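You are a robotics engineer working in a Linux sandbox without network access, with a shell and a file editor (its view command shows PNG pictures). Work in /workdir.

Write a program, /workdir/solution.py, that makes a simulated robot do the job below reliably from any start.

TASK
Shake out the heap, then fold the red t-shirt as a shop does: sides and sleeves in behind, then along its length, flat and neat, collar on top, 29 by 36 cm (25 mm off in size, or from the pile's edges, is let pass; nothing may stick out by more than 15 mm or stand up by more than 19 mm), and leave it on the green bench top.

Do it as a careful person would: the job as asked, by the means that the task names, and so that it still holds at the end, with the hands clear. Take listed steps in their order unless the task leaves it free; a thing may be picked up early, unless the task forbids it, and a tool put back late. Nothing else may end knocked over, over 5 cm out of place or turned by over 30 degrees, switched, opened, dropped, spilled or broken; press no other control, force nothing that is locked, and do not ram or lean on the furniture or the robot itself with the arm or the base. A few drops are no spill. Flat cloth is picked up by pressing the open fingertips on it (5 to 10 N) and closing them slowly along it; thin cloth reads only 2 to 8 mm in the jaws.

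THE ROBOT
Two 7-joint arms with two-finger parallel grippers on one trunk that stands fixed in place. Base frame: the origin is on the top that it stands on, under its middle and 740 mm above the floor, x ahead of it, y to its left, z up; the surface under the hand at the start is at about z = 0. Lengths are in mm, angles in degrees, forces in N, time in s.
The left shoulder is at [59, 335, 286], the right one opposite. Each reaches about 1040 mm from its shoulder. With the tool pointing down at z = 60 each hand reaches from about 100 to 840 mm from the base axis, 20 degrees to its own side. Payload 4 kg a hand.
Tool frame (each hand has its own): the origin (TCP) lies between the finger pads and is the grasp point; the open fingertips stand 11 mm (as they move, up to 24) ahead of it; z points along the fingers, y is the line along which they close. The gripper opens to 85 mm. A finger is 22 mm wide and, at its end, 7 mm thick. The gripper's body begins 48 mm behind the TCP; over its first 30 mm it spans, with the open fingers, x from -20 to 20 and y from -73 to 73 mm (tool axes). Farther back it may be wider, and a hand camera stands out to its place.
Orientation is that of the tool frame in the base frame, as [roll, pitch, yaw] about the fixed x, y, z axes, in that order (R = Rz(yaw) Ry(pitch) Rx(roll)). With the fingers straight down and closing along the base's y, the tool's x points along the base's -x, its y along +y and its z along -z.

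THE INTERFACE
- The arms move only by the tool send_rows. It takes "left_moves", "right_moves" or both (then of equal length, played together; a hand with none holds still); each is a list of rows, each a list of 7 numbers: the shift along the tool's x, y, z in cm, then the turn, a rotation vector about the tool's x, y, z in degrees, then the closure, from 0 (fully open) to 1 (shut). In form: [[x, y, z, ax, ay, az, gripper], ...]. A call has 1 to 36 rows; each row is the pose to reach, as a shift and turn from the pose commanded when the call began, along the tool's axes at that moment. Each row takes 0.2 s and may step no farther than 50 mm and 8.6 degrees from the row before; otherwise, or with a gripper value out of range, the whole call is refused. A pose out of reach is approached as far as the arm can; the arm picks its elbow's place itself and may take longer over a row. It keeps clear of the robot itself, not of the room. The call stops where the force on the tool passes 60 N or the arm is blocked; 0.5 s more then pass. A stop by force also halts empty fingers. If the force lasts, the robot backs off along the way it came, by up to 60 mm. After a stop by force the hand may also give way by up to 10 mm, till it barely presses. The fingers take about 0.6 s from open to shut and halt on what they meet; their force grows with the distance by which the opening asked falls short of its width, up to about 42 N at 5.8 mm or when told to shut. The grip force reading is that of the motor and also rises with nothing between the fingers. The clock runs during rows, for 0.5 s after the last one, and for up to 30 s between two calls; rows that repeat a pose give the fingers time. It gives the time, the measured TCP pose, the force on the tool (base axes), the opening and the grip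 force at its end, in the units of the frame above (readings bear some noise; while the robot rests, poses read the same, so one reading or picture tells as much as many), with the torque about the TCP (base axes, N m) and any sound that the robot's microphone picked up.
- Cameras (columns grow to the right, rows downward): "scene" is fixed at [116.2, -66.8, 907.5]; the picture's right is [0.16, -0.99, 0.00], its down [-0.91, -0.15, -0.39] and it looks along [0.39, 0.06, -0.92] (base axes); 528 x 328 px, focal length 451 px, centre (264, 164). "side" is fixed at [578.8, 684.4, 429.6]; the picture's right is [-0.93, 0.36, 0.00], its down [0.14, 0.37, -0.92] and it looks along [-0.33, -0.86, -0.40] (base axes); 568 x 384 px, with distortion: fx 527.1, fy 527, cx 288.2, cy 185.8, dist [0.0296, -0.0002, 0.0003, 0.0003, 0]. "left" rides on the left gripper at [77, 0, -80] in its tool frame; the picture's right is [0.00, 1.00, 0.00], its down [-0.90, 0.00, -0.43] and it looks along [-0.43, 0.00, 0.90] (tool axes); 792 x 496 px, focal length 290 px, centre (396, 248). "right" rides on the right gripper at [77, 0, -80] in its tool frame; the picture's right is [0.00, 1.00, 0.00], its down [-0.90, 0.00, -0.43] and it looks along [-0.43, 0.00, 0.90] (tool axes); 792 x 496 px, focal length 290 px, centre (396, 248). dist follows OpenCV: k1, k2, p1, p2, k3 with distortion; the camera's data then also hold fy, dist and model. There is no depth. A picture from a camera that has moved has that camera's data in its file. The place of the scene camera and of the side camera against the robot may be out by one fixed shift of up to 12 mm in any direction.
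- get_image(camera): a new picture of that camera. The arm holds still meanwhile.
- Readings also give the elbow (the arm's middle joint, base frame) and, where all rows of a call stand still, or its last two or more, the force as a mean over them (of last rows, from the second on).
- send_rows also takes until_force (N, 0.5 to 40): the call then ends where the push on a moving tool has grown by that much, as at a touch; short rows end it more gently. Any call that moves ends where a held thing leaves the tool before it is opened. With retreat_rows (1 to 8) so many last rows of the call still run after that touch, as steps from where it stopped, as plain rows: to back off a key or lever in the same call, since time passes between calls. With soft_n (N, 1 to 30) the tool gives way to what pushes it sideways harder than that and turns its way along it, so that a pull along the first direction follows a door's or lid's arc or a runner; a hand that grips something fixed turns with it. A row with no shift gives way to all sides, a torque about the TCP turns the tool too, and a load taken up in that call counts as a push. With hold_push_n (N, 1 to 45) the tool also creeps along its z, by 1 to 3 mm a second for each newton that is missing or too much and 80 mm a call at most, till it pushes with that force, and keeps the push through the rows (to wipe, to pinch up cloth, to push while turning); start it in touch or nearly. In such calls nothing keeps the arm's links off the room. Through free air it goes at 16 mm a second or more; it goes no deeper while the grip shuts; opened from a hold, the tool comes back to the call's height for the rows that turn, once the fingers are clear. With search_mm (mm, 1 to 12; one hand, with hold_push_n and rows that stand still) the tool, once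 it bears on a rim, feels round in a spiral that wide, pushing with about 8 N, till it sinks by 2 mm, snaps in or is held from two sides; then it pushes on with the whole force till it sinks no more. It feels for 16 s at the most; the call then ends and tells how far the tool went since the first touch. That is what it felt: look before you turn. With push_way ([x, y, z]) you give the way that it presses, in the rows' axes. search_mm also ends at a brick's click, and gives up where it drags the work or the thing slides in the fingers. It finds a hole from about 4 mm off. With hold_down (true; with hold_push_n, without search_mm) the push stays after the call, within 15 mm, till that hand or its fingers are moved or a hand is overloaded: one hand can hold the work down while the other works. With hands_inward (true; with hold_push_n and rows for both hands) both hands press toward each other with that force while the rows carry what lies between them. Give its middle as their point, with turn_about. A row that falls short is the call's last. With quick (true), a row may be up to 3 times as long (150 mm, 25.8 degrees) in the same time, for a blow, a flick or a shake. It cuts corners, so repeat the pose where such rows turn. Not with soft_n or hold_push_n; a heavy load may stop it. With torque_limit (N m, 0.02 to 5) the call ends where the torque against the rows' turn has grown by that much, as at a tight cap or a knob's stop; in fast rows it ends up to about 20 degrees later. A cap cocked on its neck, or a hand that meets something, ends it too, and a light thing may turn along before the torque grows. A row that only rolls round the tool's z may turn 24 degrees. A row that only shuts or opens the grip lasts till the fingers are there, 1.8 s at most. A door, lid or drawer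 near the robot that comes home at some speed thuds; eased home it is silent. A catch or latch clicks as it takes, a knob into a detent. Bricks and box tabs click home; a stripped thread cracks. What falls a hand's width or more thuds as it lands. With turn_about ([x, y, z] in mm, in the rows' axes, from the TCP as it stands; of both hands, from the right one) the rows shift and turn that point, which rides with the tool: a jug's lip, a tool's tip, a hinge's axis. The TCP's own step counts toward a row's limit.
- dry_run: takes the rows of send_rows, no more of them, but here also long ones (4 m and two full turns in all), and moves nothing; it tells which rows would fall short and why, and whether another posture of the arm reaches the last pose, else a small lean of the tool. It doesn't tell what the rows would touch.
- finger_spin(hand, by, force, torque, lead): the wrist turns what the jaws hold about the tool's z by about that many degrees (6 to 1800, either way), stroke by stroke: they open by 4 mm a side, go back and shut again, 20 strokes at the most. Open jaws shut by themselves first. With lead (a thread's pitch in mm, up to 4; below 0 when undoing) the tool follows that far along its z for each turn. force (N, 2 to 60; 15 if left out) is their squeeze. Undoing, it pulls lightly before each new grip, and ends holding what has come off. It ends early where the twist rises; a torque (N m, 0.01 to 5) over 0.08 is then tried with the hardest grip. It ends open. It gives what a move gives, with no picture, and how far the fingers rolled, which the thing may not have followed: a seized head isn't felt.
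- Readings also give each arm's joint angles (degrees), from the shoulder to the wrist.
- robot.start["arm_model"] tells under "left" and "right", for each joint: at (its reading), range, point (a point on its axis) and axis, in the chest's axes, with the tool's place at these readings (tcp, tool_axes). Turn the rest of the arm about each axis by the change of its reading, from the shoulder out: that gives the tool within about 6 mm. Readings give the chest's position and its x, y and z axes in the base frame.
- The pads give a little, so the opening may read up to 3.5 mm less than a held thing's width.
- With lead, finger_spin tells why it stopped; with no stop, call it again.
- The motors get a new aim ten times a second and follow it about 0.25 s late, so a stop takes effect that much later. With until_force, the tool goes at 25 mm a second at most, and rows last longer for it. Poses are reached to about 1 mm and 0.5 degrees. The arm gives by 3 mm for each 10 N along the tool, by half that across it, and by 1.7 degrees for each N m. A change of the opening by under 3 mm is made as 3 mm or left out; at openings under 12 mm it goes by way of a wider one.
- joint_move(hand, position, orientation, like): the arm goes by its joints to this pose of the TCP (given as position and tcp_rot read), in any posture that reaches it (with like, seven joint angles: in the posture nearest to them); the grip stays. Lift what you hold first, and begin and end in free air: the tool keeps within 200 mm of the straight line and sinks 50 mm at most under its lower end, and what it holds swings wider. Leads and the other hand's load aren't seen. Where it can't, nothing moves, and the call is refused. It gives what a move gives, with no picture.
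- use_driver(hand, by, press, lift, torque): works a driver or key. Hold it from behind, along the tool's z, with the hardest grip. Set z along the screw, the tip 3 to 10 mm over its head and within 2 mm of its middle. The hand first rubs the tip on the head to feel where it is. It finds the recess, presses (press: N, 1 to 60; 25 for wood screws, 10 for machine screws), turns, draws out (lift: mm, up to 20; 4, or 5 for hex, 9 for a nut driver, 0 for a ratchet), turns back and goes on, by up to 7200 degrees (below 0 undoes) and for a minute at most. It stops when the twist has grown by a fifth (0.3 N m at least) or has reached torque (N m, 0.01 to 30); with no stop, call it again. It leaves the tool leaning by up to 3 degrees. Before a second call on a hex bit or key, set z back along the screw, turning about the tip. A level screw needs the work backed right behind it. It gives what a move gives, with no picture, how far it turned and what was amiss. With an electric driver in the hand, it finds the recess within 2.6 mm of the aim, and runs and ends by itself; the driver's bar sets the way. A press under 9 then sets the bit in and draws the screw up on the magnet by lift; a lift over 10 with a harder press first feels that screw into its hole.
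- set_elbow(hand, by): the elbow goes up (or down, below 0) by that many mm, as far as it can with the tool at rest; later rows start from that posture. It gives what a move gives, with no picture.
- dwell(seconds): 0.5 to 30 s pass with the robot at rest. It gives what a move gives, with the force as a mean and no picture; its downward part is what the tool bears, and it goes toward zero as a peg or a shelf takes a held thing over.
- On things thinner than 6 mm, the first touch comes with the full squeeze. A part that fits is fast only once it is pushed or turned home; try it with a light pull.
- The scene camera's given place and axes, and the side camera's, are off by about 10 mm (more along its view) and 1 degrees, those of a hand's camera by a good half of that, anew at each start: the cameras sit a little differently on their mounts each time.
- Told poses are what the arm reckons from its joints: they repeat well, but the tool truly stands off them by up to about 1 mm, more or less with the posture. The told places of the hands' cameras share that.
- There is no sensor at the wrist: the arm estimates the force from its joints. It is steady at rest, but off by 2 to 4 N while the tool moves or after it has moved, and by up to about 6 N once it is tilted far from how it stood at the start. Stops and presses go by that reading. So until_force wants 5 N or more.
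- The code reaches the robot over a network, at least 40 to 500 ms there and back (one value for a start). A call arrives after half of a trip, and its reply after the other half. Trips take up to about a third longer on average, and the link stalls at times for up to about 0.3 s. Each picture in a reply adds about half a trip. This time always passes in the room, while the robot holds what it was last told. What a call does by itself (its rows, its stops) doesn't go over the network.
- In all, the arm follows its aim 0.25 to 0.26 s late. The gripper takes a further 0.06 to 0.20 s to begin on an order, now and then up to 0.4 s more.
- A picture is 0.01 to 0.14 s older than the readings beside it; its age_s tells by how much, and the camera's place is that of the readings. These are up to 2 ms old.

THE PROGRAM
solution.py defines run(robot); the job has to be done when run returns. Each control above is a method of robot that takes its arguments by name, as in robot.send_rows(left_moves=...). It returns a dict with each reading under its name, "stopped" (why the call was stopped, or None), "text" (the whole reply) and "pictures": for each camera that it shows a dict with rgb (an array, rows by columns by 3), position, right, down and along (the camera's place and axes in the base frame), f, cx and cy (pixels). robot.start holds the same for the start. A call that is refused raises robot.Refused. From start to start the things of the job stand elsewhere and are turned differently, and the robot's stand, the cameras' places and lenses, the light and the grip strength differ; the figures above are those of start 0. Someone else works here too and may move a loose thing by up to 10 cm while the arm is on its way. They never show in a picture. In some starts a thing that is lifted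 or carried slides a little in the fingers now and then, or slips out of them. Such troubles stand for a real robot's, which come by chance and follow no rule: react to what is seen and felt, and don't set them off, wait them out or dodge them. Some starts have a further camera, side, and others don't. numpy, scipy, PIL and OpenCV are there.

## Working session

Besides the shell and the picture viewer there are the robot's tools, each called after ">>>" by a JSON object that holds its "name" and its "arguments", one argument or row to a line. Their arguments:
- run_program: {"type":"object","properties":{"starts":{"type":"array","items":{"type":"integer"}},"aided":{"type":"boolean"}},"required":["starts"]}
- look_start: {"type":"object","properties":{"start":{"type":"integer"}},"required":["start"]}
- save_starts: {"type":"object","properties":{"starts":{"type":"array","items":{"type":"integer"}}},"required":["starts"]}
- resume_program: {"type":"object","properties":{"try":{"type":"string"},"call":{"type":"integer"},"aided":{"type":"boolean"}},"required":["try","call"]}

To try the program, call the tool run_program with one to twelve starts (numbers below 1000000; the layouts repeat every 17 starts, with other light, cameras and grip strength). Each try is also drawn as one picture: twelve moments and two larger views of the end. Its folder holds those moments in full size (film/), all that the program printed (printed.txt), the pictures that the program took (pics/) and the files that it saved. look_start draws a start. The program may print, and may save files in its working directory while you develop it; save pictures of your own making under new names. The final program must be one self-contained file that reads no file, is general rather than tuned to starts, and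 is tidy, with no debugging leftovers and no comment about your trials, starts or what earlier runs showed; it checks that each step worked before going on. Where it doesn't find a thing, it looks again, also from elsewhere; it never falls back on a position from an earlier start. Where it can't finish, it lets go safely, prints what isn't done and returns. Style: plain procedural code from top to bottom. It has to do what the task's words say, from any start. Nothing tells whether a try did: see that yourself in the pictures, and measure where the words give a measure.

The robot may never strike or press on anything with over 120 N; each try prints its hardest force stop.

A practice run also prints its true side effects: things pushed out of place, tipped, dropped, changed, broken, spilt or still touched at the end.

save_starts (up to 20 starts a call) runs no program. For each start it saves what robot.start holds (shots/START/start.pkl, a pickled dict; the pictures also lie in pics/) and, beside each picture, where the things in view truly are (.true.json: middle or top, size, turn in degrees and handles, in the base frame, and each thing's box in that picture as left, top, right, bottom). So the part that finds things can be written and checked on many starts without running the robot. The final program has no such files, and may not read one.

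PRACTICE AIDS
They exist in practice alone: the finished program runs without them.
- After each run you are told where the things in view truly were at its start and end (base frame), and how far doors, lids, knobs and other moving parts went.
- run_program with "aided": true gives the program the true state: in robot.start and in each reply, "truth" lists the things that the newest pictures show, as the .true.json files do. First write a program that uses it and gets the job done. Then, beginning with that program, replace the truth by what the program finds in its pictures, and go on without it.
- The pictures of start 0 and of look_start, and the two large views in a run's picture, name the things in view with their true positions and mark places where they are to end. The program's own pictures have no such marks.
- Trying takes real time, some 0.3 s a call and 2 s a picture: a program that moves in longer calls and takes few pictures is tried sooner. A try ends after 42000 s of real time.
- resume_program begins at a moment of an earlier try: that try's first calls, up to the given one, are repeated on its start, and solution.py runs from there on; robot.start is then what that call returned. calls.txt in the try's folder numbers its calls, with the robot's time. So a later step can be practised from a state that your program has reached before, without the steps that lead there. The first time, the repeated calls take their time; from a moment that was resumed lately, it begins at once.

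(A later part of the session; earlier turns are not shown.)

```bash
cd /workdir && cat src/c_shirt.py src/d_hands.py
```

```text
# ---------------------------------------------------------------- the shirt's shape
# Points of the shirt: sideways from its middle line, and down from the top of the collar.

LENGTH, WIDTH, PILE_LENGTH = 678.0, 290.0, 360.0
HALF_OUTLINE = np.array([(0, 17), (40, 12), (78, 0), (83, 20), (208, 62), (302, 124), (366, 186), (289, 290),
                         (242, 282), (247, LENGTH), (0, LENGTH)], float)
SHOULDER_GRIP, HEM_GRIP = np.array([153, 66.0]), np.array([166, LENGTH - 28])
HEM_CORNER, CUFF_CORNER, SLEEVE_ROOT = np.array([228, LENGTH - 20]), np.array([338, 188.0]), np.array([225, 112.0])
# Where those two grips put the first fold, how far the other sleeve and side reach from it, and how far inside its
# edges the folded strip is taken.
FIRST_FOLD, SLEEVE_DROP, BODY_DROP, INSET = 135.0, 501.0, 382.0, 38.0


def spaced(polygon, step):
    """Evenly spaced points round a polygon, and the outward normals there."""
    closed = np.vstack([polygon, polygon[:1]])
    run = np.r_[0, np.cumsum(np.linalg.norm(np.diff(closed, axis=0), axis=1))]
    marks = np.arange(0, run[-1] - step / 2, step)
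    points = np.c_[np.interp(marks, run, closed[:, 0]), np.interp(marks, run, closed[:, 1])]
    along = np.roll(points, -1, 0) - np.roll(points, 1, 0)
    outward = np.c_[along[:, 1], -along[:, 0]] * np.sign(cv2.contourArea(points.astype(np.float32), True))
    return points, outward / np.maximum(np.linalg.norm(outward, axis=1, keepdims=True), 1e-9)


OUTLINE, NORMALS = spaced(np.vstack([HALF_OUTLINE, HALF_OUTLINE[-2:0:-1] * [-1, 1]]), 5.0)
# The collar and the sleeves tell more about how the shirt lies than its straight sides do.
TELLING = np.where(OUTLINE[:, 1] < 330, 1.3, 0.7)


def peaks_of(merit, count):
    """The best few local peaks of a merit that runs round in a ring."""
    round_it = np.max([np.roll(merit, k) for k in range(-7, 8)], axis=0)
    peaks = np.nonzero(merit == round_it)[0]
    return peaks[np.argsort(-merit[peaks])[:count]]


def placed(fit, points):
    """Points of the shirt in the base frame; a fit is the angle of its sideways axis and its collar's place."""
    return np.asarray(points) @ axes_of(fit[0]) + fit[1:]


def depth_in(frame, points):
    return (np.asarray(points) - frame["origin"]) @ frame["axes"][0]


def rough_fits(mask, frame):
    """The few places where the shirt's outline agrees best with the mask's, away from where it was let go."""
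    step, size = 8, 170
    b, a = np.meshgrid(*[step * (np.arange(size) - size // 2)] * 2, indexing="ij")
    middle = frame["origin"] + 150 * frame["axes"][0]
    gap = CELL * (cv2.distanceTransform(1 - mask, cv2.DIST_L2, 5) - cv2.distanceTransform(mask, cv2.DIST_L2, 5))
    gap = gap[cell_of(middle + np.dstack([b, a]) @ frame["axes"])]
    astray = np.clip((gap - 22) / 35, 0, 1) * np.where(b + 150 < frame["extent"] - 30, 0.8, 0.1)
    field = (np.exp(-(gap / 13) ** 2) - astray) * np.clip((b + 150 - 45) / 40, 0, 1)
    centre, found = np.array([0, LENGTH / 2]), []
    for angle in range(0, 360, 3):
        stamp = np.zeros((121, 121), np.float32)
        np.add.at(stamp, tuple(np.round((OUTLINE - centre) @ axes_of(angle) / step + 60).astype(int).T), TELLING)
        score = cv2.filter2D(field.astype(np.float32), -1, stamp, borderType=cv2.BORDER_CONSTANT)
        k = np.unravel_index(score.argmax(), score.shape)
        turn = frame["angle"] + angle
        found.append((score[k], np.r_[turn, middle + [b[k], a[k]] @ frame["axes"] - centre @ axes_of(turn)]))
    return [found[k][1] for k in peaks_of(np.array([f[0] for f in found]), 3)]


def matches(fit, edge, gate):
    """For each point of the shirt's outline, the nearest point of the seen edge, and whether that is a match."""
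    points, normals = placed(fit, OUTLINE), NORMALS @ axes_of(fit[0])
    _, nearest = cKDTree(np.c_[edge[0], 25 * edge[1]]).query(np.c_[points, 25 * normals])
    good = (np.linalg.norm(edge[0][nearest] - points, axis=1) < gate) & ((edge[1][nearest] * normals).sum(1) > 0.7)
    return edge[0][nearest], good


def fine_fit(fit, edge, focus=None):
    """Pull a fit onto the seen edge, all over or mainly round one point of the shirt."""
    weight = np.ones(len(OUTLINE))
    if focus is not None:
        weight = np.exp(-(np.linalg.norm(OUTLINE - focus, axis=1) / 130) ** 2) + 0.004
    for gate in (36, 30, 24, 20, 16, 16) if focus is None else (70, 55, 40, 30, 22, 16, 16):
        seen, good = matches(fit, edge, gate)
        points, normals = placed(fit, OUTLINE), NORMALS @ axes_of(fit[0])
        error, arm = ((seen - points) * normals).sum(1), points - fit[1:]
        slopes = np.c_[np.radians(arm[:, 0] * normals[:, 1] - arm[:, 1] * normals[:, 0]), normals]
        trust = (weight * good / (1 + (error / (gate / 3)) ** 2))[:, None] * slopes
        fit = fit + np.linalg.solve(trust.T @ slopes + np.diag([1, 0.02, 0.02]), trust.T @ error)
    return fit


def read_shirt(mask, frame):
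    """Make out the part of the shirt that lies flat beyond the edge at which it was let go."""
    points, normals = spaced(outline_of(mask), 6.0)
    normals = normals + np.roll(normals, 1, 0) + np.roll(normals, -1, 0)
    normals /= np.maximum(np.linalg.norm(normals, axis=1, keepdims=True), 1e-9)
    depth = depth_in(frame, points)
    loose = (depth > 130) | (depth > 30) & (normals @ frame["axes"][0] > -0.6)
    if loose.sum() < 50:
        return None
    edge = points[loose], normals[loose]
    found = []
    for fit in rough_fits(mask, frame):
        fit = fine_fit(fit, edge)
        good, out = matches(fit, edge, 18)[1], depth_in(frame, placed(fit, OUTLINE))
        due = (out > 60) & (good | (out < frame["extent"] - 30))
        merit = 5 * TELLING @ (due * (1.4 * good - 0.4))
        found.append((merit, dict(fit=fit, edge=edge, near=points[~loose], due=due, share=good[due].mean())))
    log("fit", [(round(m), round(f["share"], 2), I(f["fit"])) for m, f in found])  #DEV
    merit, shirt = max(found, key=lambda f: f[0])
    return shirt if merit > 480 else None


def locate(shirt, point):
    """A point of the shirt in the base frame by the outline round it, and how well that outline is matched."""
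    fit = fine_fit(shirt["fit"], shirt["edge"], point)
    round_it = (np.linalg.norm(OUTLINE - point, axis=1) < 125) & shirt["due"]
    return placed(fit, point), (matches(fit, shirt["edge"], 10)[1] & round_it).sum() / max(round_it.sum(), 25)


def front_is_up(shirt, pictures):
    """Whether the dark band of the low front neckline shows; None if no picture shows that part."""
    fit = fine_fit(shirt["fit"], shirt["edge"], np.array([0, 20.0]))
    grid = placed(fit, np.stack(np.meshgrid(np.arange(-100, 101), np.arange(0, 141)), -1)).astype(np.float32)
    across = np.linspace(-62, 62, 60)
    band = np.c_[100 + across, 91 - across ** 2 / 79]
    normals = np.c_[across, np.full(len(across), 39.5)] / np.hypot(across, 39.5)[:, None]
    contrasts = []
    for picture in pictures:
        if sample(picture, picture["free"].astype(np.float32), grid, 3.0)[30:120, 30:170].mean() > 0.95:
            red = np.log(np.asarray(picture["rgb"], np.float32)[..., 0] + 8)
            patch = cv2.GaussianBlur(sample(picture, red, grid, 3.0), (0, 0), 2.5)
            for shift in itertools.product(range(-15, 16, 3), repeat=2):
                inner, middle, outer = [patch[tuple(np.round(band + shift + step * normals).astype(int).T[::-1])]
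                                        for step in (-19, 0, 21)]
                contrasts.append(np.median((np.minimum(inner, outer) - middle).reshape(3, -1), axis=1).min())
    log("neck", round(float(max(contrasts)), 3) if contrasts else None)  #DEV
    return max(contrasts) > 0.02 if contrasts else None


def corners_of(mask):
    """Spots just inside the mask's outline, the way inward from each, and how sharply it stands out there."""
    points = spaced(outline_of(mask), 6.0)[0]
    blurred = [cv2.GaussianBlur(mask.astype(np.float32), (0, 0), s / CELL) for s in (16, 36)]
    sharpness = 1 - (blurred[0] + blurred[1])[cell_of(points)]
    inward = np.stack([slope[cell_of(points)] for slope in np.gradient(blurred[0])], 1)
    inward /= np.maximum(np.linalg.norm(inward, axis=1, keepdims=True), 1e-9)
    return points + 22 * inward, np.degrees(np.arctan2(inward[:, 1], inward[:, 0])), sharpness


# ---------------------------------------------------------------- where to lay it

HANG_HEIGHT = 590.0


def spread(origins, angle, points):
    """Points (ahead, across) laid out from each of several origins."""
    return origins[:, None] + np.asarray(points, float) @ axes_of(angle)


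def room_at(origins, angle, points):
    return W["room"][cell_of(spread(origins, angle, points))]


def reach_to(origins, angle, points, side):
    return np.linalg.norm(spread(origins, angle, points) - W["shoulder"][HANDS[(1 - side) // 2]], axis=-1)


def wall_gaps(origins, angle, points):
    back, left = np.moveaxis(spread(origins, angle, points) @ W["bench"]["axes"].T, -1, 0)
    return np.minimum(W["bench"]["wall"] - back, left - W["bench"]["right"] - 40)


def excess(values):
    return np.maximum(values, 0).max(1)


def folding_cost(origins, angle, collar):
    """How little room there is to fold the shirt, with the middle of its first fold at each origin."""
    body = [(BODY_DROP, collar * a) for a in range(-320, 260, 48)] + [(230, collar * 360), (135, collar * 350)]
    room = room_at(origins, angle, body + [(b, -collar * 320) for b in range(0, 383, 48)])
    cost = 3 * excess(8 - room) + 0.15 * excess(60 - room)
    cost += 0.5 * excess(85 - wall_gaps(origins, angle, [(BODY_DROP - 20, -collar * 300)]))
    cost += excess(50 - wall_gaps(origins, angle, [(WIDTH - INSET, collar * 320), (WIDTH - INSET, -collar * 350)]))
    room = room_at(origins, angle, [(INSET, collar * a) for a in range(-350, 311, 20)])
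    cost += 2 * excess(55 - room) + 0.3 * excess(110 - room)
    cost += 0.3 * excess(175 - reach_to(origins, angle, [(INSET, -collar * a) for a in range(-310, 351, 60)], -collar))
    cost += excess(reach_to(origins, angle, [(WIDTH - INSET, -collar * 350)], collar) - 1000)
    cost += excess(reach_to(origins, angle, [(INSET, collar * 310)], -collar) - 800)
    pile = spread(origins, angle, [(b, -collar * a) for b in (-12, WIDTH + 12) for a in (-10, 385)])
    return cost + 3 * excess(pile @ W["bench"]["axes"][1] - W["bench"]["left"])


def likely_frames(collar, span):
    """Lines along which hands this far apart could lay the shirt down, the most promising ones first: by a folded
    side, with the collar to the left (1) or right (-1), or by two far corners (0)."""
    origins = np.array(list(itertools.product(range(40, 420, 5), range(-400, 480, 12))), float)
    origins, depths, found = origins[W["room"][cell_of(origins)] > 0], np.arange(250, 591, 5), []

    def run_of(free):
        return depths[np.maximum(np.cumprod(free, axis=1).sum(1) - 1, 0)]

    for angle in W["bench"]["angle"] + np.arange(-60, 61, 3):
        cost, limits = np.full(len(origins), 0.6 * abs(angle) ** 0.7 + 10 * max(abs(angle) - 50, 0)), {}
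        deepest = np.min([run_of(room_at(origins, angle, [(b, across) for b in depths]) > 5)
                          for across in ((collar * 200, collar * 90) if collar else (-150, 0, 150))], axis=0)
        for side in (1, -1):
            line, end = [(b, side * span / 2) for b in depths], [(10, side * span / 2)]
            limits[side] = np.minimum(run_of((wall_gaps(origins, angle, line) > 28)
                                             & (reach_to(origins, angle, line, side) < 880)), deepest + 30)
            near = reach_to(origins, angle, end, side)
            cost += 2 * excess(130 - near) + 0.3 * excess(200 - near) + excess(near - 700)
            arm = np.linspace(spread(origins, angle, end)[:, 0], W["shoulder"][HANDS[(1 - side) // 2]], 12, axis=1)
            cost += 0.7 * excess(np.linspace(130, 100, 12) - np.linalg.norm(arm, axis=-1))
            cost += excess(150 - reach_to(origins, angle, end, -side))
            cost += excess(40 - room_at(origins, angle, end)) + 0.2 * excess(90 - room_at(origins, angle, end))
        limits = {side: np.minimum(limits[side], limits[-side] + (40 if side == -collar else 160)) for side in (1, -1)}
        edge = room_at(origins, angle, [(0, a) for a in np.linspace(-span / 2 - 20, span / 2 + 20, 41)])
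        inside = room_at(origins, angle, list(itertools.product(range(40, 241, 50), range(-275, 276, 50))))
        cost += 3 * excess(3 - edge) + 0.2 * excess(30 - edge) + 1000 * (inside < 0).any(1)
        depth = (limits[1] + limits[-1]) / 2 + 0.3 * collar * (limits[1] - limits[-1])
        if collar:
            cost += 0.15 * (590 - depth) + 25 * (depth < SLEEVE_DROP + 25) + 0.6 * np.maximum(440 - depth, 0)
            cost += 2 * np.maximum(405 - depth, 0) + 2 * np.maximum(BODY_DROP + 10 - limits[-collar], 0)
            cost += folding_cost(origins, angle, collar)
        else:
            cost += 0.05 * (590 - depth) + 0.7 * np.maximum(490 - depth, 0) + 0.03 * np.abs(origins[:, 1])
            sides = room_at(origins, angle, [(b, side * (span - b) / 2) for b in (0, 150, 300) for side in (1, -1)])
            cost += excess(20 - sides) + 0.2 * excess(90 - sides)
        for k in np.argsort(cost)[:40]:
            far = max(limits[1][k], limits[-1][k])
            drag = np.clip((far - 410) / 3, 10, 60)
            found.append(dict(cost=cost[k], origin=origins[k], angle=angle, axes=axes_of(angle), drag=drag,
                              limits={hand: limits[SIDE[hand]][k] for hand in HANDS}, extent=min(depth[k], far - drag),
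                              hang=min(2 * far - drag - HANG_HEIGHT, far - 100)))
    frames = []
    for frame in sorted(found, key=lambda frame: frame["cost"]):
        if all(np.linalg.norm(frame["origin"] - f["origin"]) + 5 * abs(frame["angle"] - f["angle"]) > 45 for f in frames):
            frames.append(frame)
    return frames[:6]


def spot_in(frame, ahead, across, height):
    return at(frame["origin"] + np.array([ahead, across]) @ frame["axes"], height)


def plan_lane(holder):
    """A free line across the bench, along which this hand can draw the shirt out for the other one to take its end."""
    origins = np.array(list(itertools.product(range(200, 620, 20), range(-400, 480, 20))), float)
    side, found = SIDE[holder], []
    line = np.array([(0, side * a) for a in range(-315, 421, 105)])
    for angle in W["bench"]["angle"] * np.array([0, 0.25, 0.5, 0.75, 1]):
        room = room_at(origins, angle, line)
        cost = np.maximum(190 - room, 0).mean(1) + excess(50 - room) + 0.05 * np.abs(origins[:, 1])
        cost += 2 * excess(110 - wall_gaps(origins, angle, line))
        cost += 0.5 * excess(np.abs(reach_to(origins, angle, line[1:], side) - 500) - 150)
        cost += 0.5 * excess(np.abs(reach_to(origins, angle, line[:4], -side) - 480) - 150)
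        found.append((cost.min(), dict(origin=origins[cost.argmin()], angle=angle, axes=axes_of(angle))))
    log("lane", [(round(c), I(f["origin"])) for c, f in found])  #DEV
    return min(found, key=lambda f: f[0])[1]


# ---------------------------------------------------------------- handling cloth

HOVER, JAWS = 110.0, 42.0


def holds(hand):
    return W["state"][hand][4] == 0 and W["reply"][hand + "_gripper_width"] > 1


def carry(*ways, quick=False):
    """Move with cloth in hand, and make sure that it is still there."""
    holders = [hand for hand in HANDS if holds(hand)]
    move(*ways, quick=quick)
    if not all(holds(hand) for hand in holders):
        raise Trouble("the cloth slipped out")


def detour(goal):
    """Ways to a goal by a halfway point that has play, so that the arms can get round each other and the room."""
    return [{hand: np.r_[(W["state"][hand] + goal[hand][:7]) / 2, 150] for hand in goal}, goal]


def travel(*goals):
    """Take the hands to the best of several goals."""
    carry(*choose([detour(goal) for goal in goals])["ways"])


def both(frame, ahead, height, span, yaws=None, **rest):
    """Goals for the two hands, this far apart along a frame's line, but neither farther out than it may go."""
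    out = {hand: min(ahead, frame["limits"][hand] if "limits" in frame else ahead) for hand in HANDS}
    half = np.sqrt(max(span ** 2 - (out["left"] - out["right"]) ** 2, 0)) / 2
    return {hand: pose(spot_in(frame, out[hand], SIDE[hand] * half, height), yaws and yaws[hand], **rest)
            for hand in HANDS}


def perch(frame, hand, ahead, across, height, view):
    """A pose near this one, off the walls and with the arm at ease, looking to its own side (1) or the other (-1)."""
    shifts = np.array(list(itertools.product(range(-200, 201, 10), repeat=2)), float)
    origin, angle, points = frame["origin"][None], frame["angle"], shifts + [ahead, across]
    spots = spread(origin, angle, points)[0]
    cost = np.abs(shifts) @ [0.5, 1.5] + np.maximum(np.abs(reach_to(origin, angle, points, SIDE[hand])[0] - 530) - 70, 0)
    cost += 5 * np.maximum(np.maximum(120 - wall_gaps(origin, angle, points)[0], spots @ W["bench"]["axes"][1] - W["bench"]["left"] - 60), 0)
    return pose(at(spots[cost.argmin()], height), angle - SIDE[hand] * view * 90, 85, (0, 0), play=80)


def park(hand):
    return perch(W["lanes"][OTHER[hand]], hand, 0, SIDE[hand] * 450, 360, -1)


def look(frame, aside=0):
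    """Pictures from both hands, high over the bench."""
    W["middle"] = spot_in(frame, 260, 0, 0)[:2]  #DEV
    travel(*[{hand: perch(frame, hand, 240, aside + SIDE[hand] * 210, 450, view) for hand, view in zip(HANDS, views)}
             for views in itertools.product((1, -1), repeat=2)])
    raise_elbows()
    return [shoot(hand) for hand in HANDS]


def levelled(hand, spot, yaw):
    """The lean with which both fingertips meet the bench together."""
    return -direction(yaw) * (tilt_for(hand, at(spot, 0)[None])[0] @ direction(yaw))


def plan_reach(choices, costs, then=lambda grips, yaws: [], height=HOVER, crosswise=25):
    """Plan how to bring open hands over one of several sets of grips (by hand: a spot, and the line of the pleat).

    The wrists are turned so that the ways given by then(grips, yaws) can follow; at a cost, a pleat may lie crosswise.
    """
    plans, notes = [], []
    for grips, cost in zip(choices, costs):
        spots = {hand: spot for hand, (spot, _) in grips.items()}
        for twists in itertools.product((0, 90, 180, 270), repeat=len(grips)):
            yaws = {hand: azimuth(hand, spot) + wrap(line + twist - azimuth(hand, spot))
                    for (hand, (spot, line)), twist in zip(grips.items(), twists)}
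            over = {hand: pose(at(spot, height), yaws[hand], JAWS, levelled(hand, spot, yaws[hand]))
                    for hand, spot in spots.items()}
            plans.append(detour(over) + [{hand: pose(at(spot, 0)) for hand, spot in spots.items()}] + then(spots, yaws))
            notes.append((spots, cost, crosswise * np.count_nonzero(np.mod(twists, 180))))
    plan = choose(plans, [cost + twisted for _, cost, twisted in notes])
    spots, _, twisted = notes[plan["index"]]
    return dict(plan, spots=spots, bother=plan["bother"] + twisted)


def reach(plan):
    """Bring the hands over the plan's spots; gives those, and the ways that are to follow the pinch."""
    if plan["risk"] > MOST_RISK - 4:
        raise OutOfReach("the arms can't do it from here")
    move(*plan["ways"][:2])
    return plan["spots"], plan["ways"][3:]


def check_unmoved(spots, mask):
    """From just above, see that the cloth still lies as it did; gives the pictures."""
    inner, outer = cv2.erode(mask, disc(12)) > 0, cv2.dilate(mask, disc(70)) == 0
    pictures = [shoot(hand) for hand in spots]
    for picture, spot in zip(pictures, spots.values()):
        cloth, bare = [e[0] > 0.5 for e in evidence([picture])]
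        near = np.linalg.norm(GRID - np.float32(spot), axis=-1) < 130
        gone, come = (bare & inner & near).sum(), (cloth & outer & near & W["top"]).sum()
        log("unmoved", picture["name"], gone, come, (inner & near).sum())  #DEV
        if gone > 0.25 * (inner & near).sum() or come * CELL ** 2 > 3000:
            raise Trouble("the shirt has moved")
    return pictures


def pinch(spots, height=0.0, toward=(0, 0)):
    """Press the open fingertips on the cloth, close them slowly along it and lift a little.

    With toward, the finger on that side stays in place and the other one does all the gathering.
    """
    sweep = {hand: direction(W["state"][hand][3] + 90) for hand in spots}
    sweep = {hand: line * (line @ toward) for hand, line in sweep.items()}
    for attempt in range(3):
        opening, z = JAWS + 12 * attempt, height - 1.5 * attempt
        ends = {hand: spot + sweep[hand] * (JAWS - 9) / 2 for hand, spot in spots.items()}

        def way(width, lift, rows=1):
            return dict({hand: pose(at(end - sweep[hand] * max(width - 9, 0) / 2, z + lift), opening=width)
                         for hand, end in ends.items()}, rows=rows)

        closing = [way(width, 0) for width in (*np.linspace(opening, 9, 5)[1:], 0)]
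        move(way(opening, 20, 1 + attempt), way(opening, 0, 2), *closing, way(0, 1.5), way(0, 16, 2))
        spots = {hand: spot for hand, spot in spots.items() if not holds(hand)}
        if not spots:
            return
    raise Trouble("the fingers caught no cloth")


def shake(*hands):
    tops = {hand: place_of(hand) for hand in hands}
    carry(*[dict({hand: pose(top - [0, 0, dip]) for hand, top in tops.items()}, speed=600)
            for dip in (110, 0, 110, 0, 0, 0)], quick=True)


def stretch(frame, ahead, span):
    """Draw the hands apart till the cloth between them is taut; gives the span at which it just isn't."""
    def pull():
        return np.subtract(W["reply"]["right_force"], W["reply"]["left_force"])[:2] @ frame["axes"][1]

    slack = pull()
    while pull() - slack < 6 and span < 860:
        span += 30
        carry(both(frame, ahead, HANG_HEIGHT, span))
        log("stretch", round(span), round(pull() - slack, 1))  #DEV
    return span - 35


def laying(frame, span):
    """The ways by which hanging cloth is laid down toward the robot and let go.

    The hands first go outward and down, so that what is too long for the bench comes to lie tucked under.
    """
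    return [*[both(frame, ahead, ahead - frame["drag"], span) for ahead in sorted(set(frame["limits"].values()))[::-1]],
            both(frame, 100, 40, span), dict(both(frame, 20, 7, span), speed=130),
            dict(both(frame, 10, 8, span, opening=38), rows=4), both(frame, 10, HOVER, span)]


def let_go():
    """Lower whatever is held onto the bench, open the hands and take them clear."""
    for hand in HANDS:
        sync(hand)
    holders = [hand for hand in HANDS if holds(hand)]
    if any(place_of(hand)[2] > 150 for hand in holders):
        goal = {hand: park(hand) for hand in HANDS}
        for hand in holders:
            spot = spot_in(W["lanes"][holders[0]], 0, SIDE[hand] * 140, 80)
            goal[hand] = pose(spot, azimuth(hand, spot), 0, (0, 0), play=80)
        with contextlib.suppress(Trouble):
            travel({hand: pose(at(goal[hand], max(goal[hand][2], 420)), lean=(0, 0), play=80) for hand in HANDS})
            travel(goal)
    with contextlib.suppress(Trouble):
        play(trace([dict({hand: pose(place_of(hand) + [0, 0, 4], opening=50) for hand in HANDS}, rows=4)], parts=96))
    try:
        move({hand: pose(at(place_of(hand), max(place_of(hand)[2] + 20, 200)), play=40) for hand in HANDS})
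        travel({hand: park(hand) for hand in HANDS})
    except Trouble:
        for hand in HANDS:
            reposture(hand, park(hand))
```

```bash
cd /workdir && cat src/d_plans.py
```

```text
# ---------------------------------------------------------------- plans for the steps

def plan_diagonal(frame, span):
    """Plan how to take cloth that is held by two far corners to where it can hang, and then lay it down."""
    return choose([[both(frame, frame["hang"], HANG_HEIGHT, span, dict(zip(HANDS, yaws)), lean=(0, 0))]
                   + laying(frame, span) for yaws in itertools.product(frame["angle"] + np.array([90, -90]), repeat=2)])


def plan_hang(frame, left, right):
    """Plan how to lift the shirt by two spots and lay it down again."""
    span, line = np.linalg.norm(left - right), heading(left - right)

    def then(_, yaws):
        yaws = {hand: yaws[hand] + wrap(frame["angle"] + 90 - line) for hand in HANDS}
        return [both(frame, frame["hang"], HANG_HEIGHT, span - 40, yaws, lean=(0, 0)),
                both(frame, frame["hang"], HANG_HEIGHT, span - 10)] + laying(frame, span)

    return plan_reach([{"left": (left, line), "right": (right, line)}], [0], then)


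def plan_roll(spots, ends, way, top, run, rests):
    """Plan how to pinch cloth at two spots, roll it over to the ends no higher than top, let go and stroke it flat.

    It comes down along this run for each millimetre of its height, and is let go at the heights given by rests.
    """
    starts = spots + way * JAWS / 2
    peaks = np.minimum(top, 0.38 * (ends - starts) @ way)
    slopes, orders = np.outer(peaks, way), [HANDS, HANDS[::-1]]
    if abs(spots[0, 1] - spots[1, 1]) > 300:
        del orders[int(spots[0, 1] > spots[1, 1])]

    def then(hands, _):
        def stage(places, heights, opening=0, **pace):
            return dict({hand: pose(at(place, height), opening=opening, lean=(0, 0))
                         for hand, place, height in zip(hands, places, heights)}, **pace)

        return [stage(starts + 1.28 * slopes, peaks, speed=200), stage(ends - run * slopes, peaks, speed=220),
                stage(ends, rests, speed=130), stage(ends + 10 * way, rests, JAWS, rows=4),
                stage(ends + 55 * way, np.add(rests, 4), JAWS, rows=3), stage(ends + 60 * way, [HOVER] * 2, JAWS)]

    return plan_reach([{hand: (spot, heading(way) + 90) for hand, spot in zip(hands, spots)} for hands in orders],
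                      [0, 0], then)


def plan_side(spots, hinge, way):
    """Plan the fold of a sleeve and a hem corner about the line through the hinge."""
    starts = spots + way * JAWS / 2
    return plan_roll(spots, starts + 2 * np.outer((hinge - starts) @ way, way), way, 140, 1.28, (14, 9))


def plan_length(tops, hems, way):
    """Plan the fold that takes two spots of the shoulders' edge onto two spots of the hem."""
    return plan_roll(tops + way * JAWS / 2, hems - 25 * way, way, 88, 0.45, (21, 21))


def plan_frame(collar, span=np.linalg.norm(HEM_GRIP - SHOULDER_GRIP)):
    """Of the likely lines along which to lay the shirt down, the one from which the arms do best."""
    best = dict(cost=np.inf)
    for frame in likely_frames(collar, span):
        if frame["cost"] > best["cost"] - 10:
            break
        middle, (ahead, across) = (SHOULDER_GRIP[1] + HEM_GRIP[1]) / 2, frame["axes"]

        def spots(*points):
            return frame["origin"] + (np.array(points) + [FIRST_FOLD, -middle]) @ [ahead, -collar * across]

        if collar:
            sleeve = (min(CUFF_CORNER[0], frame["extent"] - FIRST_FOLD - 16), CUFF_CORNER[1])
            lanes = (INSET - FIRST_FOLD, WIDTH - INSET - FIRST_FOLD)
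            plans = [plan_hang(frame, *spots(SHOULDER_GRIP, HEM_GRIP)[::collar]),
                     plan_side(spots(sleeve, HEM_CORNER), frame["origin"] + WIDTH * ahead, -ahead),
                     plan_length(*[spots(*[(x, y) for x in lanes]) for y in (28, LENGTH)], -collar * across)]
        else:
            plans = [plan_diagonal(frame, span)]
        log("try", collar, round(span), {k: I(frame[k]) for k in ("cost", "origin", "angle", "extent")}, I(list(frame["limits"].values())), [(round(p["bother"]), round(p["risk"])) for p in plans])  #DEV
        frame["cost"] += sum(plan["bother"] for plan in plans) / 2
        best = min(best, frame, key=lambda frame: frame["cost"])
    log("frame", collar, {k: I(best[k]) for k in ("cost", "origin", "angle", "extent")}, I(list(best["limits"].values())))  #DEV
    return best
```

```bash
cd /workdir && cat src/e_steps.py src/z_dev.py; cat build.sh
```

```text
# ---------------------------------------------------------------- shaking out

def corner_again(spot, pictures):
    """With a picture from just above it, find the corner at a spot once more."""
    mask = shirt_mask(pictures, footprint=True)
    if mask is not None:
        spots, _, sharpness = corners_of(mask)
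        apart = np.linalg.norm(spots - spot, axis=1)
        k = (apart - 250 * sharpness).argmin()
        show("corner", pictures[-1:], [outline_of(mask)], [spot, spots[k]])  #DEV
        if apart[k] < 130:
            return spots[k]
    raise Trouble("the shirt is not where it was seen")


def take_heap(pictures, wanted):
    """Pinch a corner that stands out of the heap, if any is wanted for a hand then that one; gives the hand."""
    mask = shirt_mask(pictures, footprint=True)
    if mask is None:
        raise Trouble("the shirt is not in view")
    spots, inward, sharpness = corners_of(mask)
    merit = sharpness - np.maximum(70 - W["room"][cell_of(spots)], 0) / 100
    options = list(itertools.product(peaks_of(merit, 4), HANDS))
    if wanted:
        options = [((np.linalg.norm(spots - spot, axis=1) - 150 * merit).argmin(), hand) for hand, spot in wanted.items()]
    costs = [0.1 * abs(np.linalg.norm(spots[k] - W["shoulder"][hand]) - 450) - 100 * merit[k] for k, hand in options]
    hand = options[np.argmin(costs)][1]
    choices = [{hand: (spots[k], inward[k])} for k, taker in options if taker == hand]
    costs = [cost for cost, (_, taker) in zip(costs, options) if taker == hand]
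    travel({hand: pose(at(place_of(hand), 330), lean=(0, 0)), OTHER[hand]: park(OTHER[hand])})
    k, _ = reach_for(choices, costs, height=190, crosswise=10)
    spot = choices[k][hand][0]
    pinch({hand: corner_again(spot, pictures + check_unmoved({hand: spot}, mask))}, 1.0 if wanted else 3.0)
    return hand


def take_tail(holder, height):
    """Shake the shirt from one hand, draw it out along the lane, and pinch its far end with the other hand."""
    lane, hand, side = W["lanes"][holder], OTHER[holder], SIDE[holder]
    W["middle"] = lane["origin"]  #DEV
    top, end = spot_in(lane, 0, -side * 200, 850), spot_in(lane, 0, side * 420, height)
    carry({holder: pose(at(place_of(holder), max(place_of(holder)[2], 300))), hand: park(hand)},
          {holder: pose(top, azimuth(holder, top), lean=(0, 0))})
    shake(holder)
    halfway = at((top + end) / 2, height + 90)
    carry({holder: pose(halfway, azimuth(holder, halfway))},
          {holder: pose(end, azimuth(holder, end)), hand: perch(lane, hand, 0, -side * 170, 380, -1)})
    pictures = [shoot(hand)]
    mask = shirt_mask(pictures)
    if mask is None:
        raise Trouble("the shirt's end is not in view")
    spots, inward, sharpness = corners_of(mask)
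    k = ((end[:2] - spots) @ lane["axes"][1] * side + 250 * sharpness).argmax()
    show("tail", pictures, [outline_of(mask)], [spots[k]])  #DEV
    line = heading(end[:2] - spots[k])
    reach_for([{hand: (spots[k], line + np.clip(wrap(inward[k] - line), -50, 50))}], [0], crosswise=10)
    pinch({hand: corner_again(spots[k], pictures + [shoot(hand)])}, 1.0)
    return np.linalg.norm(place_of(hand) - place_of(holder))


def shake_out(pictures, wanted=None):
    """Work from end to end of the shirt till it hangs by two far corners, and lay it down; gives where."""
    holder = take_heap(pictures, wanted)
    for turn in range(4):
        span = take_tail(holder, 400 if turn else 180)
        thin = W["reply"][holder + "_gripper_width"] < 5.5
        log("chord", round(span), thin)  #DEV
        if span > (620, 540, 500, 0)[turn] and (thin or turn > 0):
            frame = W["frames"][0]
            ahead = frame["hang"]
            plans = [[both(frame, ahead, HANG_HEIGHT, span - 50, dict(zip(HANDS, yaws)), lean=(0, 0)),
                      both(frame, ahead, HANG_HEIGHT, span - 10)]
                     for yaws in itertools.product(frame["angle"] + np.array([90, -90]), repeat=2)]
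            carry(*plans[choose([ways + laying(frame, 700) for ways in plans])[0]])
            span = stretch(frame, ahead, span - 10)
            if span > 560 or turn == 3:
                carry(both(frame, ahead, HANG_HEIGHT, span - 25))
                shake(*HANDS)
                move(*laying(frame, span))
                return frame
        hand = OTHER[holder]
        move(both(W["lanes"][holder], 0, 250, min(span - 60, 400), lean=(0, 0)))
        move({holder: pose(place_of(holder) + [0, 0, 4], opening=70), "rows": 3})
        holder = hand
    raise Trouble("no two far corners were found")


# ---------------------------------------------------------------- folding

def open_side(shirt, mask):
    """The side by which the shirt is best lifted: the grips at its top and hem, where the collar will then lie, and
    whether the grips are on the line of the fold."""
    spots, _, sharpness = corners_of(mask)
    inner = cv2.erode(mask, disc(8))

    def corner_near(point):
        return spots[np.argmin(np.linalg.norm(spots - placed(shirt["fit"], point), axis=1) - 150 * sharpness)]

    options = []
    for side in (1, -1):
        (top, top_seen), (hem, hem_seen) = [locate(shirt, p * [side, 1]) for p in (SHOULDER_GRIP, HEM_GRIP)]
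        top_seen, hem_seen = top_seen * inner[cell_of(top)], hem_seen * inner[cell_of(hem)]
        cuff = corner_near(CUFF_CORNER * [side, 1])
        top = top if top_seen > 0.5 else cuff
        hem = hem if hem_seen > 0.5 else corner_near(HEM_CORNER * [side, 1])
        turn = wrap(W["frames"][-side]["angle"] + 90 - heading((hem - top) * side))
        log("side", side, round(top_seen, 2), round(hem_seen, 2), "turn", round(turn))  #DEV
        if np.linalg.norm(top - hem) > 300 and abs(turn) < 125:
            options.append(dict(top=top, hem=hem, cuff=cuff, collar=-side, merit=top_seen + hem_seen - abs(turn) / 150,
                                exact=min(top_seen, hem_seen) > 0.5 and shirt["share"] > 0.75))
    if not options:
        raise OutOfReach("no side of the shirt lies open")
    return max(options, key=lambda option: option["merit"])


def hang_by_side(side, mask):
    """Lift the shirt by one side, shake it and lay it down on its other face, with that side folded in; gives where."""
    frame, grips = W["frames"][side["collar"]], dict(zip(HANDS[::side["collar"]], (side["top"], side["hem"])))
    span, line = np.linalg.norm(grips["left"] - grips["right"]), heading(grips["left"] - grips["right"])
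    ahead, turn = frame["hang"], wrap(frame["angle"] + 90 - line)

    def lifting(yaws):
        return [both(frame, ahead, HANG_HEIGHT, span - 40, {hand: yaws[hand] + turn for hand in HANDS}, lean=(0, 0)),
                both(frame, ahead, HANG_HEIGHT, span - 10)]

    show("hang", W["pictures"], [outline_of(mask), placed(W["shirt"]["fit"], OUTLINE)], grips.values())  #DEV
    _, yaws = reach_for([{hand: (spot, line) for hand, spot in grips.items()}], [0],
                        lambda k, yaws: lifting(yaws) + laying(frame, span), turns=(45, -45, 90))
    check_unmoved(grips, mask)
    pinch(grips)
    carry(*lifting(yaws))
    shake(*HANDS)
    span = span + 8 if side["exact"] else stretch(frame, ahead, span - 10)
    move(*laying(frame, span))
    return frame


def folded_edge(shirt, frame, leeway):
    """If one side lies folded in as it should: which side is still open, and the two ends of the folded edge."""
    fit = shirt["fit"]
    side = np.sign(direction(fit[0]) @ frame["axes"][0])
    across, down = ((shirt["near"] - fit[1:]) @ axes_of(fit[0]).T).T
    middle = (down > 90) & (down < LENGTH - 40)
    if middle.sum() < 70:
        return None
    edge = np.polyfit(down[middle], across[middle], 1)
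    ends = np.array([(np.polyval(edge, d), d) for d in (SHOULDER_GRIP[1], HEM_GRIP[1])])
    off, bow = ends[:, 0] * side + WIDTH / 2, np.abs(across - np.polyval(edge, down))[middle].max()
    log("edge", I(off), "bow", round(bow), "share", round(shirt["share"], 2))  #DEV
    if shirt["share"] < 0.8 or max(np.abs(off).max(), np.ptp(off), 1.5 * bow) > 22 + leeway:
        return None
    return side, placed(fit, ends), off.mean()


def rolling(hands, starts, ends, way, top, rests):
    """The ways by which pinched cloth is rolled over from its starts to its ends, let go and stroked flat."""
    peaks = np.minimum(top, 0.38 * (ends - starts) @ way)
    slopes = peaks[:, None] * way / 0.78

    def stage(spots, heights, opening=0, **pace):
        return dict({hand: pose(at(spot, height), opening=opening, lean=(0, 0))
                     for hand, spot, height in zip(hands, spots, heights)}, **pace)

    return [stage(starts + slopes, peaks, speed=200), stage(ends - slopes, peaks, speed=220),
            stage(ends, rests, speed=130), stage(ends + 10 * way, rests, JAWS, rows=4),
            stage(ends + 55 * way, rests + 4, JAWS, rows=3), stage(ends + 60 * way, [HOVER] * 2, JAWS)]


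def take_to_fold(spots, layers, mask, ends, way, top, rests, limit=25):
    """Pinch cloth at two spots so that it can be rolled over; gives the ways for that as a function of its ends."""
    starts, options = spots + way * JAWS / 2, list(itertools.product((HANDS, HANDS[::-1]), (0, 11), (60,)))
    if abs((spots[0] - spots[1])[1]) > 400:
        options = [(HANDS if spots[0][1] > spots[1][1] else HANDS[::-1], 0, stroke) for stroke in (60, 25)]
    choices = [{hand: (spot, heading(way) + 90) for hand, spot in zip(hands, spots)} for hands, *_ in options]

    def ways(k, yaws, ends=ends):
        return rolling(options[k][0], starts, ends, way, top, rests, yaws, *options[k][1:])

    show("fold", W["pictures"], [outline_of(mask)], list(spots) + list(ends))  #DEV
    k, yaws = reach_for(choices, [splay - stroke for _, splay, stroke in options], ways, limit=limit)
    grips = dict(zip(options[k][0], spots))
    check_unmoved(grips, mask)
    pinch(grips, (layers - 2) * 1.2, way)
    return lambda ends: ways(k, yaws, ends)


def fold_side(shirt, edge, mask):
    """Fold the open side and its sleeve in, parallel to the folded one."""
    side, ends, off = edge
    way = direction(heading(ends[1] - ends[0]) + 90 * side)
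    sleeve = np.linspace(*[locate(shirt, point * [side, 1])[0] for point in (SLEEVE_ROOT, CUFF_CORNER)], 40)
    spots = np.array([sleeve[np.nonzero(mask[cell_of(sleeve - 16 * way)])[0].max(initial=0)],
                      locate(shirt, HEM_CORNER * [side, 1])[0]])
    starts, hinge = spots + way * JAWS / 2, ends[0] @ way - WIDTH + 4 + off / 2
    ends = starts + 2 * (hinge - starts @ way)[:, None] * way
    ways = take_to_fold(spots, 2, mask, ends, way, 140, np.array([14.0, 9.0]))(ends)
    if DEV_SPLIT: return split(ways, (3, 4))  #DEV
    carry(*ways[:3])
    move(*ways[3:])


def measure(mask, toward):
    """The box round the folded shirt: its axes (the first one nearest to toward), the outline in them, its bounds."""
    points = spaced(outline_of(mask), 4.0)[0]
    angles = heading(toward) + np.arange(-20, 20, 0.25)
    angle = min(angles, key=lambda a: np.prod(np.diff(np.percentile(points @ axes_of(a).T, [6, 94], axis=0), axis=0)))
    points = points @ axes_of(angle).T
    return axes_of(angle), points, np.percentile(points, [6, 94], axis=0)


def is_neat(mask, down, length, leeway):
    """Whether the folded shirt has about this length and the right width, with nothing sticking out at its sides."""
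    _, points, (low, high) = measure(mask, down)
    size, out = (np.ptp(points[:, 0]), high[1] - low[1]), max(low[1] - points[:, 1].min(), points[:, 1].max() - high[1])
    log("strip" if length > 500 else "pile", I(size), I(low - points.min(0)), I(points.max(0) - high), "widths", [round(np.ptp(np.r_[0, np.diff(points[np.abs(points[:, 0] - high[0] + a) < 12, 1]).cumsum()])) for a in range(int(high[0] - low[0]) - 70, 0, -70)])  #DEV
    return abs(size[0] - length) < 24 + leeway and abs(size[1] - WIDTH) < 22 + leeway and out < 14 + leeway


def hem_of(pictures, axes, low, high):
    """Where the strip's hem is: how far along at its two ends, and how far across at its middle."""
    bare = cv2.morphologyEx((evidence(pictures)[1].max(0) > 0.5).astype(np.uint8), cv2.MORPH_OPEN, disc(4)) > 0

    def scan(starts, axis, sign):
        line = np.array(starts)[:, None] + np.arange(170)[:, None] * sign * np.eye(2)[axis]
        seen = bare[cell_of(line @ axes)]
        found = line[np.arange(len(line)), seen.argmax(1), axis][seen.any(1) & ~seen[:, 0]]
        return np.median(found) if len(found) > 2 else np.nan

    steps = np.arange(0, 61, 10)
    ends = [scan([(high[0] - 70, edge + sign * (35 + s)) for s in steps], 0, 1) for edge, sign in ((low[1], 1), (high[1], -1))]
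    sides = [scan([(high[0] - 25 - s, edge + sign * 60) for s in steps], 1, -sign) for edge, sign in ((low[1], 1), (high[1], -1))]
    return np.array(ends + sides)


def fold_length(pictures, mask, down, limit):
    """Roll the collar end over till the shoulders lie on the hem."""
    axes, points, (low, high) = measure(mask, down)
    shoulders = points[np.abs(points[:, 0] - (points[:, 0].min() + 95)) < 25, 1]
    lanes = np.array([shoulders.min() + INSET, shoulders.max() - INSET])
    tops = [points[np.abs(points[:, 1] - lane) < 8, 0].min() for lane in lanes]
    hem = hem_of(pictures, axes, low, high)
    hem = np.where(np.isnan(hem), [high[0], high[0], low[1], high[1]], hem)

    def ends(hem):
        return np.c_[hem[:2] - 25, lanes - lanes.mean() + hem[2:].mean()] @ axes

    spots = np.c_[np.add(tops, JAWS / 2), lanes] @ axes
    ways = take_to_fold(spots, 4, mask, ends(hem), axes[0], 85, np.array([21.0, 21.0]), limit)
    carry(*ways(ends(hem))[:2])
    slid = hem_of([shoot(hand) for hand in HANDS], axes, low, high) - hem
    log("hem slid", slid.round(), "lanes", I(lanes), "hem", I(hem))  #DEV
    for pair in (slice(0, 2), slice(2, 4)):
        known = np.abs(slid[pair]) < 60
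        hem[pair] += np.where(known, slid[pair], slid[pair][known].sum())
    if DEV_SPLIT: snap("side"); return split(ways(ends(hem))[2:], (1, 2))  #DEV
    move(*ways(ends(hem))[2:])


def shift_strip(mask, down):
    """Draw the strip by its far edge to where the arms can fold it; gives that place."""
    axes, _, (low, high) = measure(mask, down)
    collar, width = -int(np.sign(axes[0, 1])), high[1] - low[1]
    angle = heading(collar * axes[1])
    origin = [high[0] - 318, (low + high)[1] / 2] @ axes - width / 2 * direction(angle)
    shifts = np.array([(b, a) for b in range(20, 201, 10) for a in range(-150, 151, 10) if abs(a) <= b], float)
    origins, found = origin + shifts @ axes_of(angle), []
    for turn in range(-20, 21, 2):
        cost = last_fold_cost(origins, angle + turn, collar) + 0.08 * np.linalg.norm(shifts, axis=1) + 0.3 * abs(turn)
        cost += 3 * excess(10 - room_at(origins, angle + turn, list(itertools.product((0, WIDTH), range(-330, 331, 60)))))
        cost += 100 * (shifts[:, 0] < 5 * abs(turn))
        found.append((cost.min(), dict(origin=origins[cost.argmin()], angle=angle + turn, axes=axes_of(angle + turn))))
    frame = min(found, key=lambda f: f[0])[1]
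    log("shift", I(origin), round(angle), "to", I(frame["origin"]), round(frame["angle"]), round(min(f[0] for f in found)))  #DEV
    span, held = 560, width - JAWS
    grips = {hand: origin + np.array([width - JAWS / 2, SIDE[hand] * span / 2]) @ axes_of(angle) for hand in HANDS}

    def drawing(yaws):
        yaws = {hand: yaws[hand] + frame["angle"] - angle for hand in HANDS}
        return [dict(both(frame, held, 12, span, yaws, lean=(0, 0)), speed=100),
                dict(both(frame, held + 10, 10, span, opening=JAWS), rows=4),
                dict(both(frame, held + 35, 14, span), rows=3), both(frame, held + 30, HOVER, span)]

    _, yaws = reach_for([{hand: (spot, angle + 90) for hand, spot in grips.items()}], [0], lambda k, yaws: drawing(yaws))
    check_unmoved(grips, mask)
    pinch(grips, 1.0, -direction(angle))
    move(*drawing(yaws))
    return frame


# ---------------------------------------------------------------- the job

def find_shirt(pictures, frame):
    """The shirt's mask and the pictures that show it, from farther to either side if need be."""
    for aside in (300, -300, None):
        mask = shirt_mask(pictures)
        if mask is not None:
            return mask, pictures
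        if aside:
            pictures = look(frame, aside)
    raise Trouble("the shirt is not in view")


def back_is_up(shirt, pictures, frame):
    front = front_is_up(shirt, pictures)
    if front is None:
        front = front_is_up(shirt, look(frame, (shirt["fit"][1:] - frame["origin"]) @ frame["axes"][1] / 2))
    return front is not None and not front


def fold_shirt(pictures):
    """Look, and take the step that the shirt's state calls for, till it is folded; gives what is still amiss."""
    frame, down, folds, shifts, stuck, amiss = W["frames"][0], None, None, 0, 0, "the shirt is not shaken out"
    if hasattr(type(W["robot"]), "preset") and (preset := W["robot"].preset(W)): frame, folds, pictures = preset  #DEV
    for step in range(60):
        # The first rounds are begun anew if they turn out untidy; the last one is carried through.
        late = W["reply"]["clock"] > 600
        leeway = 25 if late else 0
        try:
            if W["reply"]["clock"] > DEV_CLOCK and not folds: break  #DEV
            W["middle"] = spot_in(frame, 260, 0, 0)[:2]  #DEV
            mask, pictures = find_shirt(pictures or look(frame), frame)
            W["pictures"] = pictures; snap("side", "scene") if folds is not None else None; log("=====", folds, W["reply"]["clock"]); show(f"folds {folds}", pictures, [outline_of(mask)]) if folds != 0 else None  #DEV
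            if folds == 2 and is_neat(shirt_mask(pictures, footprint=True), down, PILE_LENGTH, 0):
                return None
            if folds == 2 and DEV_ONCE: return "dev"  #DEV
            if W["reply"]["clock"] > 1000 or late and folds == 2 and np.ptp(outline_of(mask) @ down) < 450:
                break
            if folds and shifts < 3 and is_neat(mask, down, LENGTH, 8 + leeway + 30 * DEV_ONCE):
                try:
                    folds, amiss = 2, "the folded shirt is not as neat as asked"
                    fold_length(pictures, mask, down, 25 if shifts else 12)
                except OutOfReach:
                    folds, shifts, amiss = 1, shifts + 1, "the shirt is not folded along its length"
                    frame = shift_strip(mask, down)
                    down = frame["axes"][1] * np.sign(frame["axes"][1] @ down)
            else:
                shirt = read_shirt(mask, frame) if folds is not None and "extent" in frame and stuck < 2 else None
                W["shirt"] = shirt  #DEV
                if shirt: front_is_up(shirt, pictures)  #DEV
                folds, shifts, amiss = 0, 0, "the shirt is not folded"
                edge = shirt and stuck < 1 and folded_edge(shirt, frame, leeway / 2 + 8 * DEV_ONCE)
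                if edge and back_is_up(shirt, pictures, frame):
                    folds, down = 1, direction(shirt["fit"][0] + 90)
                    fold_side(shirt, edge, mask)
                elif shirt:
                    side = open_side(shirt, mask)
                    collar, hands = side["collar"], HANDS[::side["collar"]]
                    if W["frames"][collar]["cost"] > W["frames"][-collar]["cost"] + (100 if late else 25 + 40 * DEV_ONCE):
                        frame = shake_out(pictures, {hands[1]: side["cuff"], hands[0]: side["hem"]})
                    else:
                        frame = hang_by_side(side, mask)
                else:
                    show("no fit", pictures, [outline_of(mask)])  #DEV
                    frame = shake_out(pictures)
            stuck = 0
        except (Trouble, W["robot"].Refused) as trouble:
            log("TROUBLE", trouble)  #DEV
            stuck += 1 if isinstance(trouble, OutOfReach) else 0.5
            let_go()
            if stuck > 5:
                return f"{amiss} ({trouble})"
        pictures = None
    return amiss


def run(robot):
    W.clear()
    W.update(robot=robot, reply=robot.start, cast={}, fix={})
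    load_arms(robot.start)
    try:
        pictures = survey()
        W["lanes"] = {hand: plan_lane(hand) for hand in HANDS}
        W["frames"] = {collar: plan_frame(collar) for collar in (1, -1, 0)}
        amiss = fold_shirt(pictures)
    except (Trouble, robot.Refused) as trouble:
        amiss = f"the shirt is not folded ({trouble})"
    print(f"Not done: {amiss}." if amiss else "The shirt is shaken out and folded.")


import sys, time  #DEV
def log(*a):  #DEV
    with open("log.txt", "a") as f: print(*a, file=f)  #DEV
def truth(r=None):  #DEV
    t = [t for t in (r or W["reply"]).get("truth", []) if "shirt" in t["name"]]  #DEV
    return t[0] if t else None  #DEV
I = lambda a: np.round(a).astype(int).tolist()  #DEV
def report(call, options, missed):  #DEV
    r = W["reply"]; f = sys._getframe(2)  #DEV
    while f.f_code.co_name in ("move", "play", "carry"): f = f.f_back  #DEV
    log(f"#{f.f_code.co_name}:{f.f_lineno} rows {len(list(call.values())[0])} clock {r['clock']} dt {r['clock'] - W.get('c0', 0):.1f} real {time.time() - W.get('t0', time.time()):.0f} miss {missed:.0f} {options or ''} {r['stopped'] or ''}")  #DEV
    if missed > 10 or r["stopped"] or f.f_code.co_name == "pinch": log("    text", [l[:300] for l in r["text"].split("\n") if not l.startswith(("left", "right", "chest", "truth", "clock"))][:6])  #DEV
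    W["c0"], W["t0"] = r["clock"], time.time()  #DEV
    for k in call:  #DEV
        h = k[:-6]; log("   ", h[0], I(W["state"][h]), "F", r[h + "_force"], "w", r[h + "_gripper_width"], "q", I(r[h + "_joint angles"]))  #DEV
    t = truth()  #DEV
    if t: log("    T", I(t["own_corners"]), I(t["neck"]), t["lies_open"], t["top_z"])  #DEV
def topview(pictures):  #DEV
    ims = np.array([sample(p, np.ascontiguousarray(p["rgb"]), GRID, 2.0) for p in pictures]); c, b = evidence(pictures)  #DEV
    near = np.array([1e6 / (((GRID - np.float32(p["position"][:2])) ** 2).sum(-1) + p["position"][2] ** 2) for p in pictures]) * ((c + b > .5) + .01 * (ims.max(-1) > 0))  #DEV
    return np.ascontiguousarray(np.take_along_axis(ims, near.argmax(0)[None, ..., None], 0)[0])  #DEV
def show(name, pictures, lines=(), dots=()):  #DEV
    im = topview(pictures); px = lambda p: np.round((np.asarray(p)[..., ::-1] - CORNER[::-1]) / CELL).astype(np.int32)  #DEV
    for l, col in zip(lines, [(255, 255, 0), (0, 255, 255), (255, 255, 255), (255, 0, 255)] * 3): cv2.polylines(im, [px(l)], True, col)  #DEV
    for d in dots: cv2.circle(im, tuple(px(d[:2]).tolist()), 4, (255, 255, 255), 1)  #DEV
    cx, cy = cell_of(W.get("middle", [380, 0])); im = np.ascontiguousarray(im[max(cx - 210, 0):cx + 210, max(cy - 290, 0):cy + 290][::-1, ::-1, ::-1])  #DEV
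    W["shown"] = W.get("shown", 0) + 1; cv2.putText(im, f"{W['reply']['clock']:.0f} {name}", (2, 28), 0, .5, (255, 255, 255)); cv2.imwrite(f"s{W['shown']:02d}.jpg", im)  #DEV
def why(ways):  #DEV
    out, body, rows = [], {}, dict(zip(HANDS, trace(ways).swapaxes(0, 1)))  #DEV
    for h in HANDS:  #DEV
        p, t = tool_poses(h, rows[h]); q, b, s = [a[0] for a in follow(h, p[None], t.as_matrix()[None])]; lo, hi = W["arm"][h]["limits"]; m = np.minimum(q - lo, hi - q); g = room_gaps(b); body[h] = b  #DEV
        if s.max() > 4: k = s.argmax(); out.append(f"{h} short {s[k]:.0f} row {k} at {I(rows[h][k])} q {I(q[k])}")  #DEV
        if m.min() < 4: k = m.min(1).argmin(); out.append(f"{h} joint {m[k].argmin() + 1} {m.min():.0f} row {k} at {I(rows[h][k])}")  #DEV
        if g.min() < 14: k = g.argmin(); out.append(f"{h} room {g[k]:.0f} row {k} at {I(rows[h][k])}")  #DEV
    a = np.linalg.norm(body["left"][:, :, None] - body["right"][:, None], axis=-1) - ARM_RADII[:, None] - ARM_RADII  #DEV
    if a.min() < 16: k = np.unravel_index(a.argmin(), a.shape); out.append(f"arms {a.min():.0f} row/balls {I(k)} at {I(rows['left'][k[0]])} {I(rows['right'][k[0]])}")  #DEV
    return "; ".join(out)  #DEV
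DEV_SPLIT, DEV_ONCE, DEV_CLOCK = True, True, 270  #DEV
def snap(*cams):  #DEV
    if hasattr(type(W["robot"]), "savefilm"): return  #DEV
    for c in cams:  #DEV
        if c in W["robot"].start["pictures"]:  #DEV
            t = truth(W["robot"].get_image(camera=c))  #DEV
            if t and c == "scene": log("    TS", t)  #DEV
def split(ways, cuts):  #DEV
    for a, b in zip((0,) + cuts, cuts + (len(ways),)):  #DEV
        move(*ways[a:b])  #DEV
        if b < len(ways): snap("side", "left", "right")  #DEV
#!/bin/bash
# dev build -> $1 (default dev_solution.py); "final" strips the DEV lines into solution.py
cd /workdir
if [ "$1" = final ]; then cat src/[a-y]_*.py | grep -v '#DEV$' > solution.py; else cat src/[a-z]_*.py > ${1:-dev_solution.py}; fi
```

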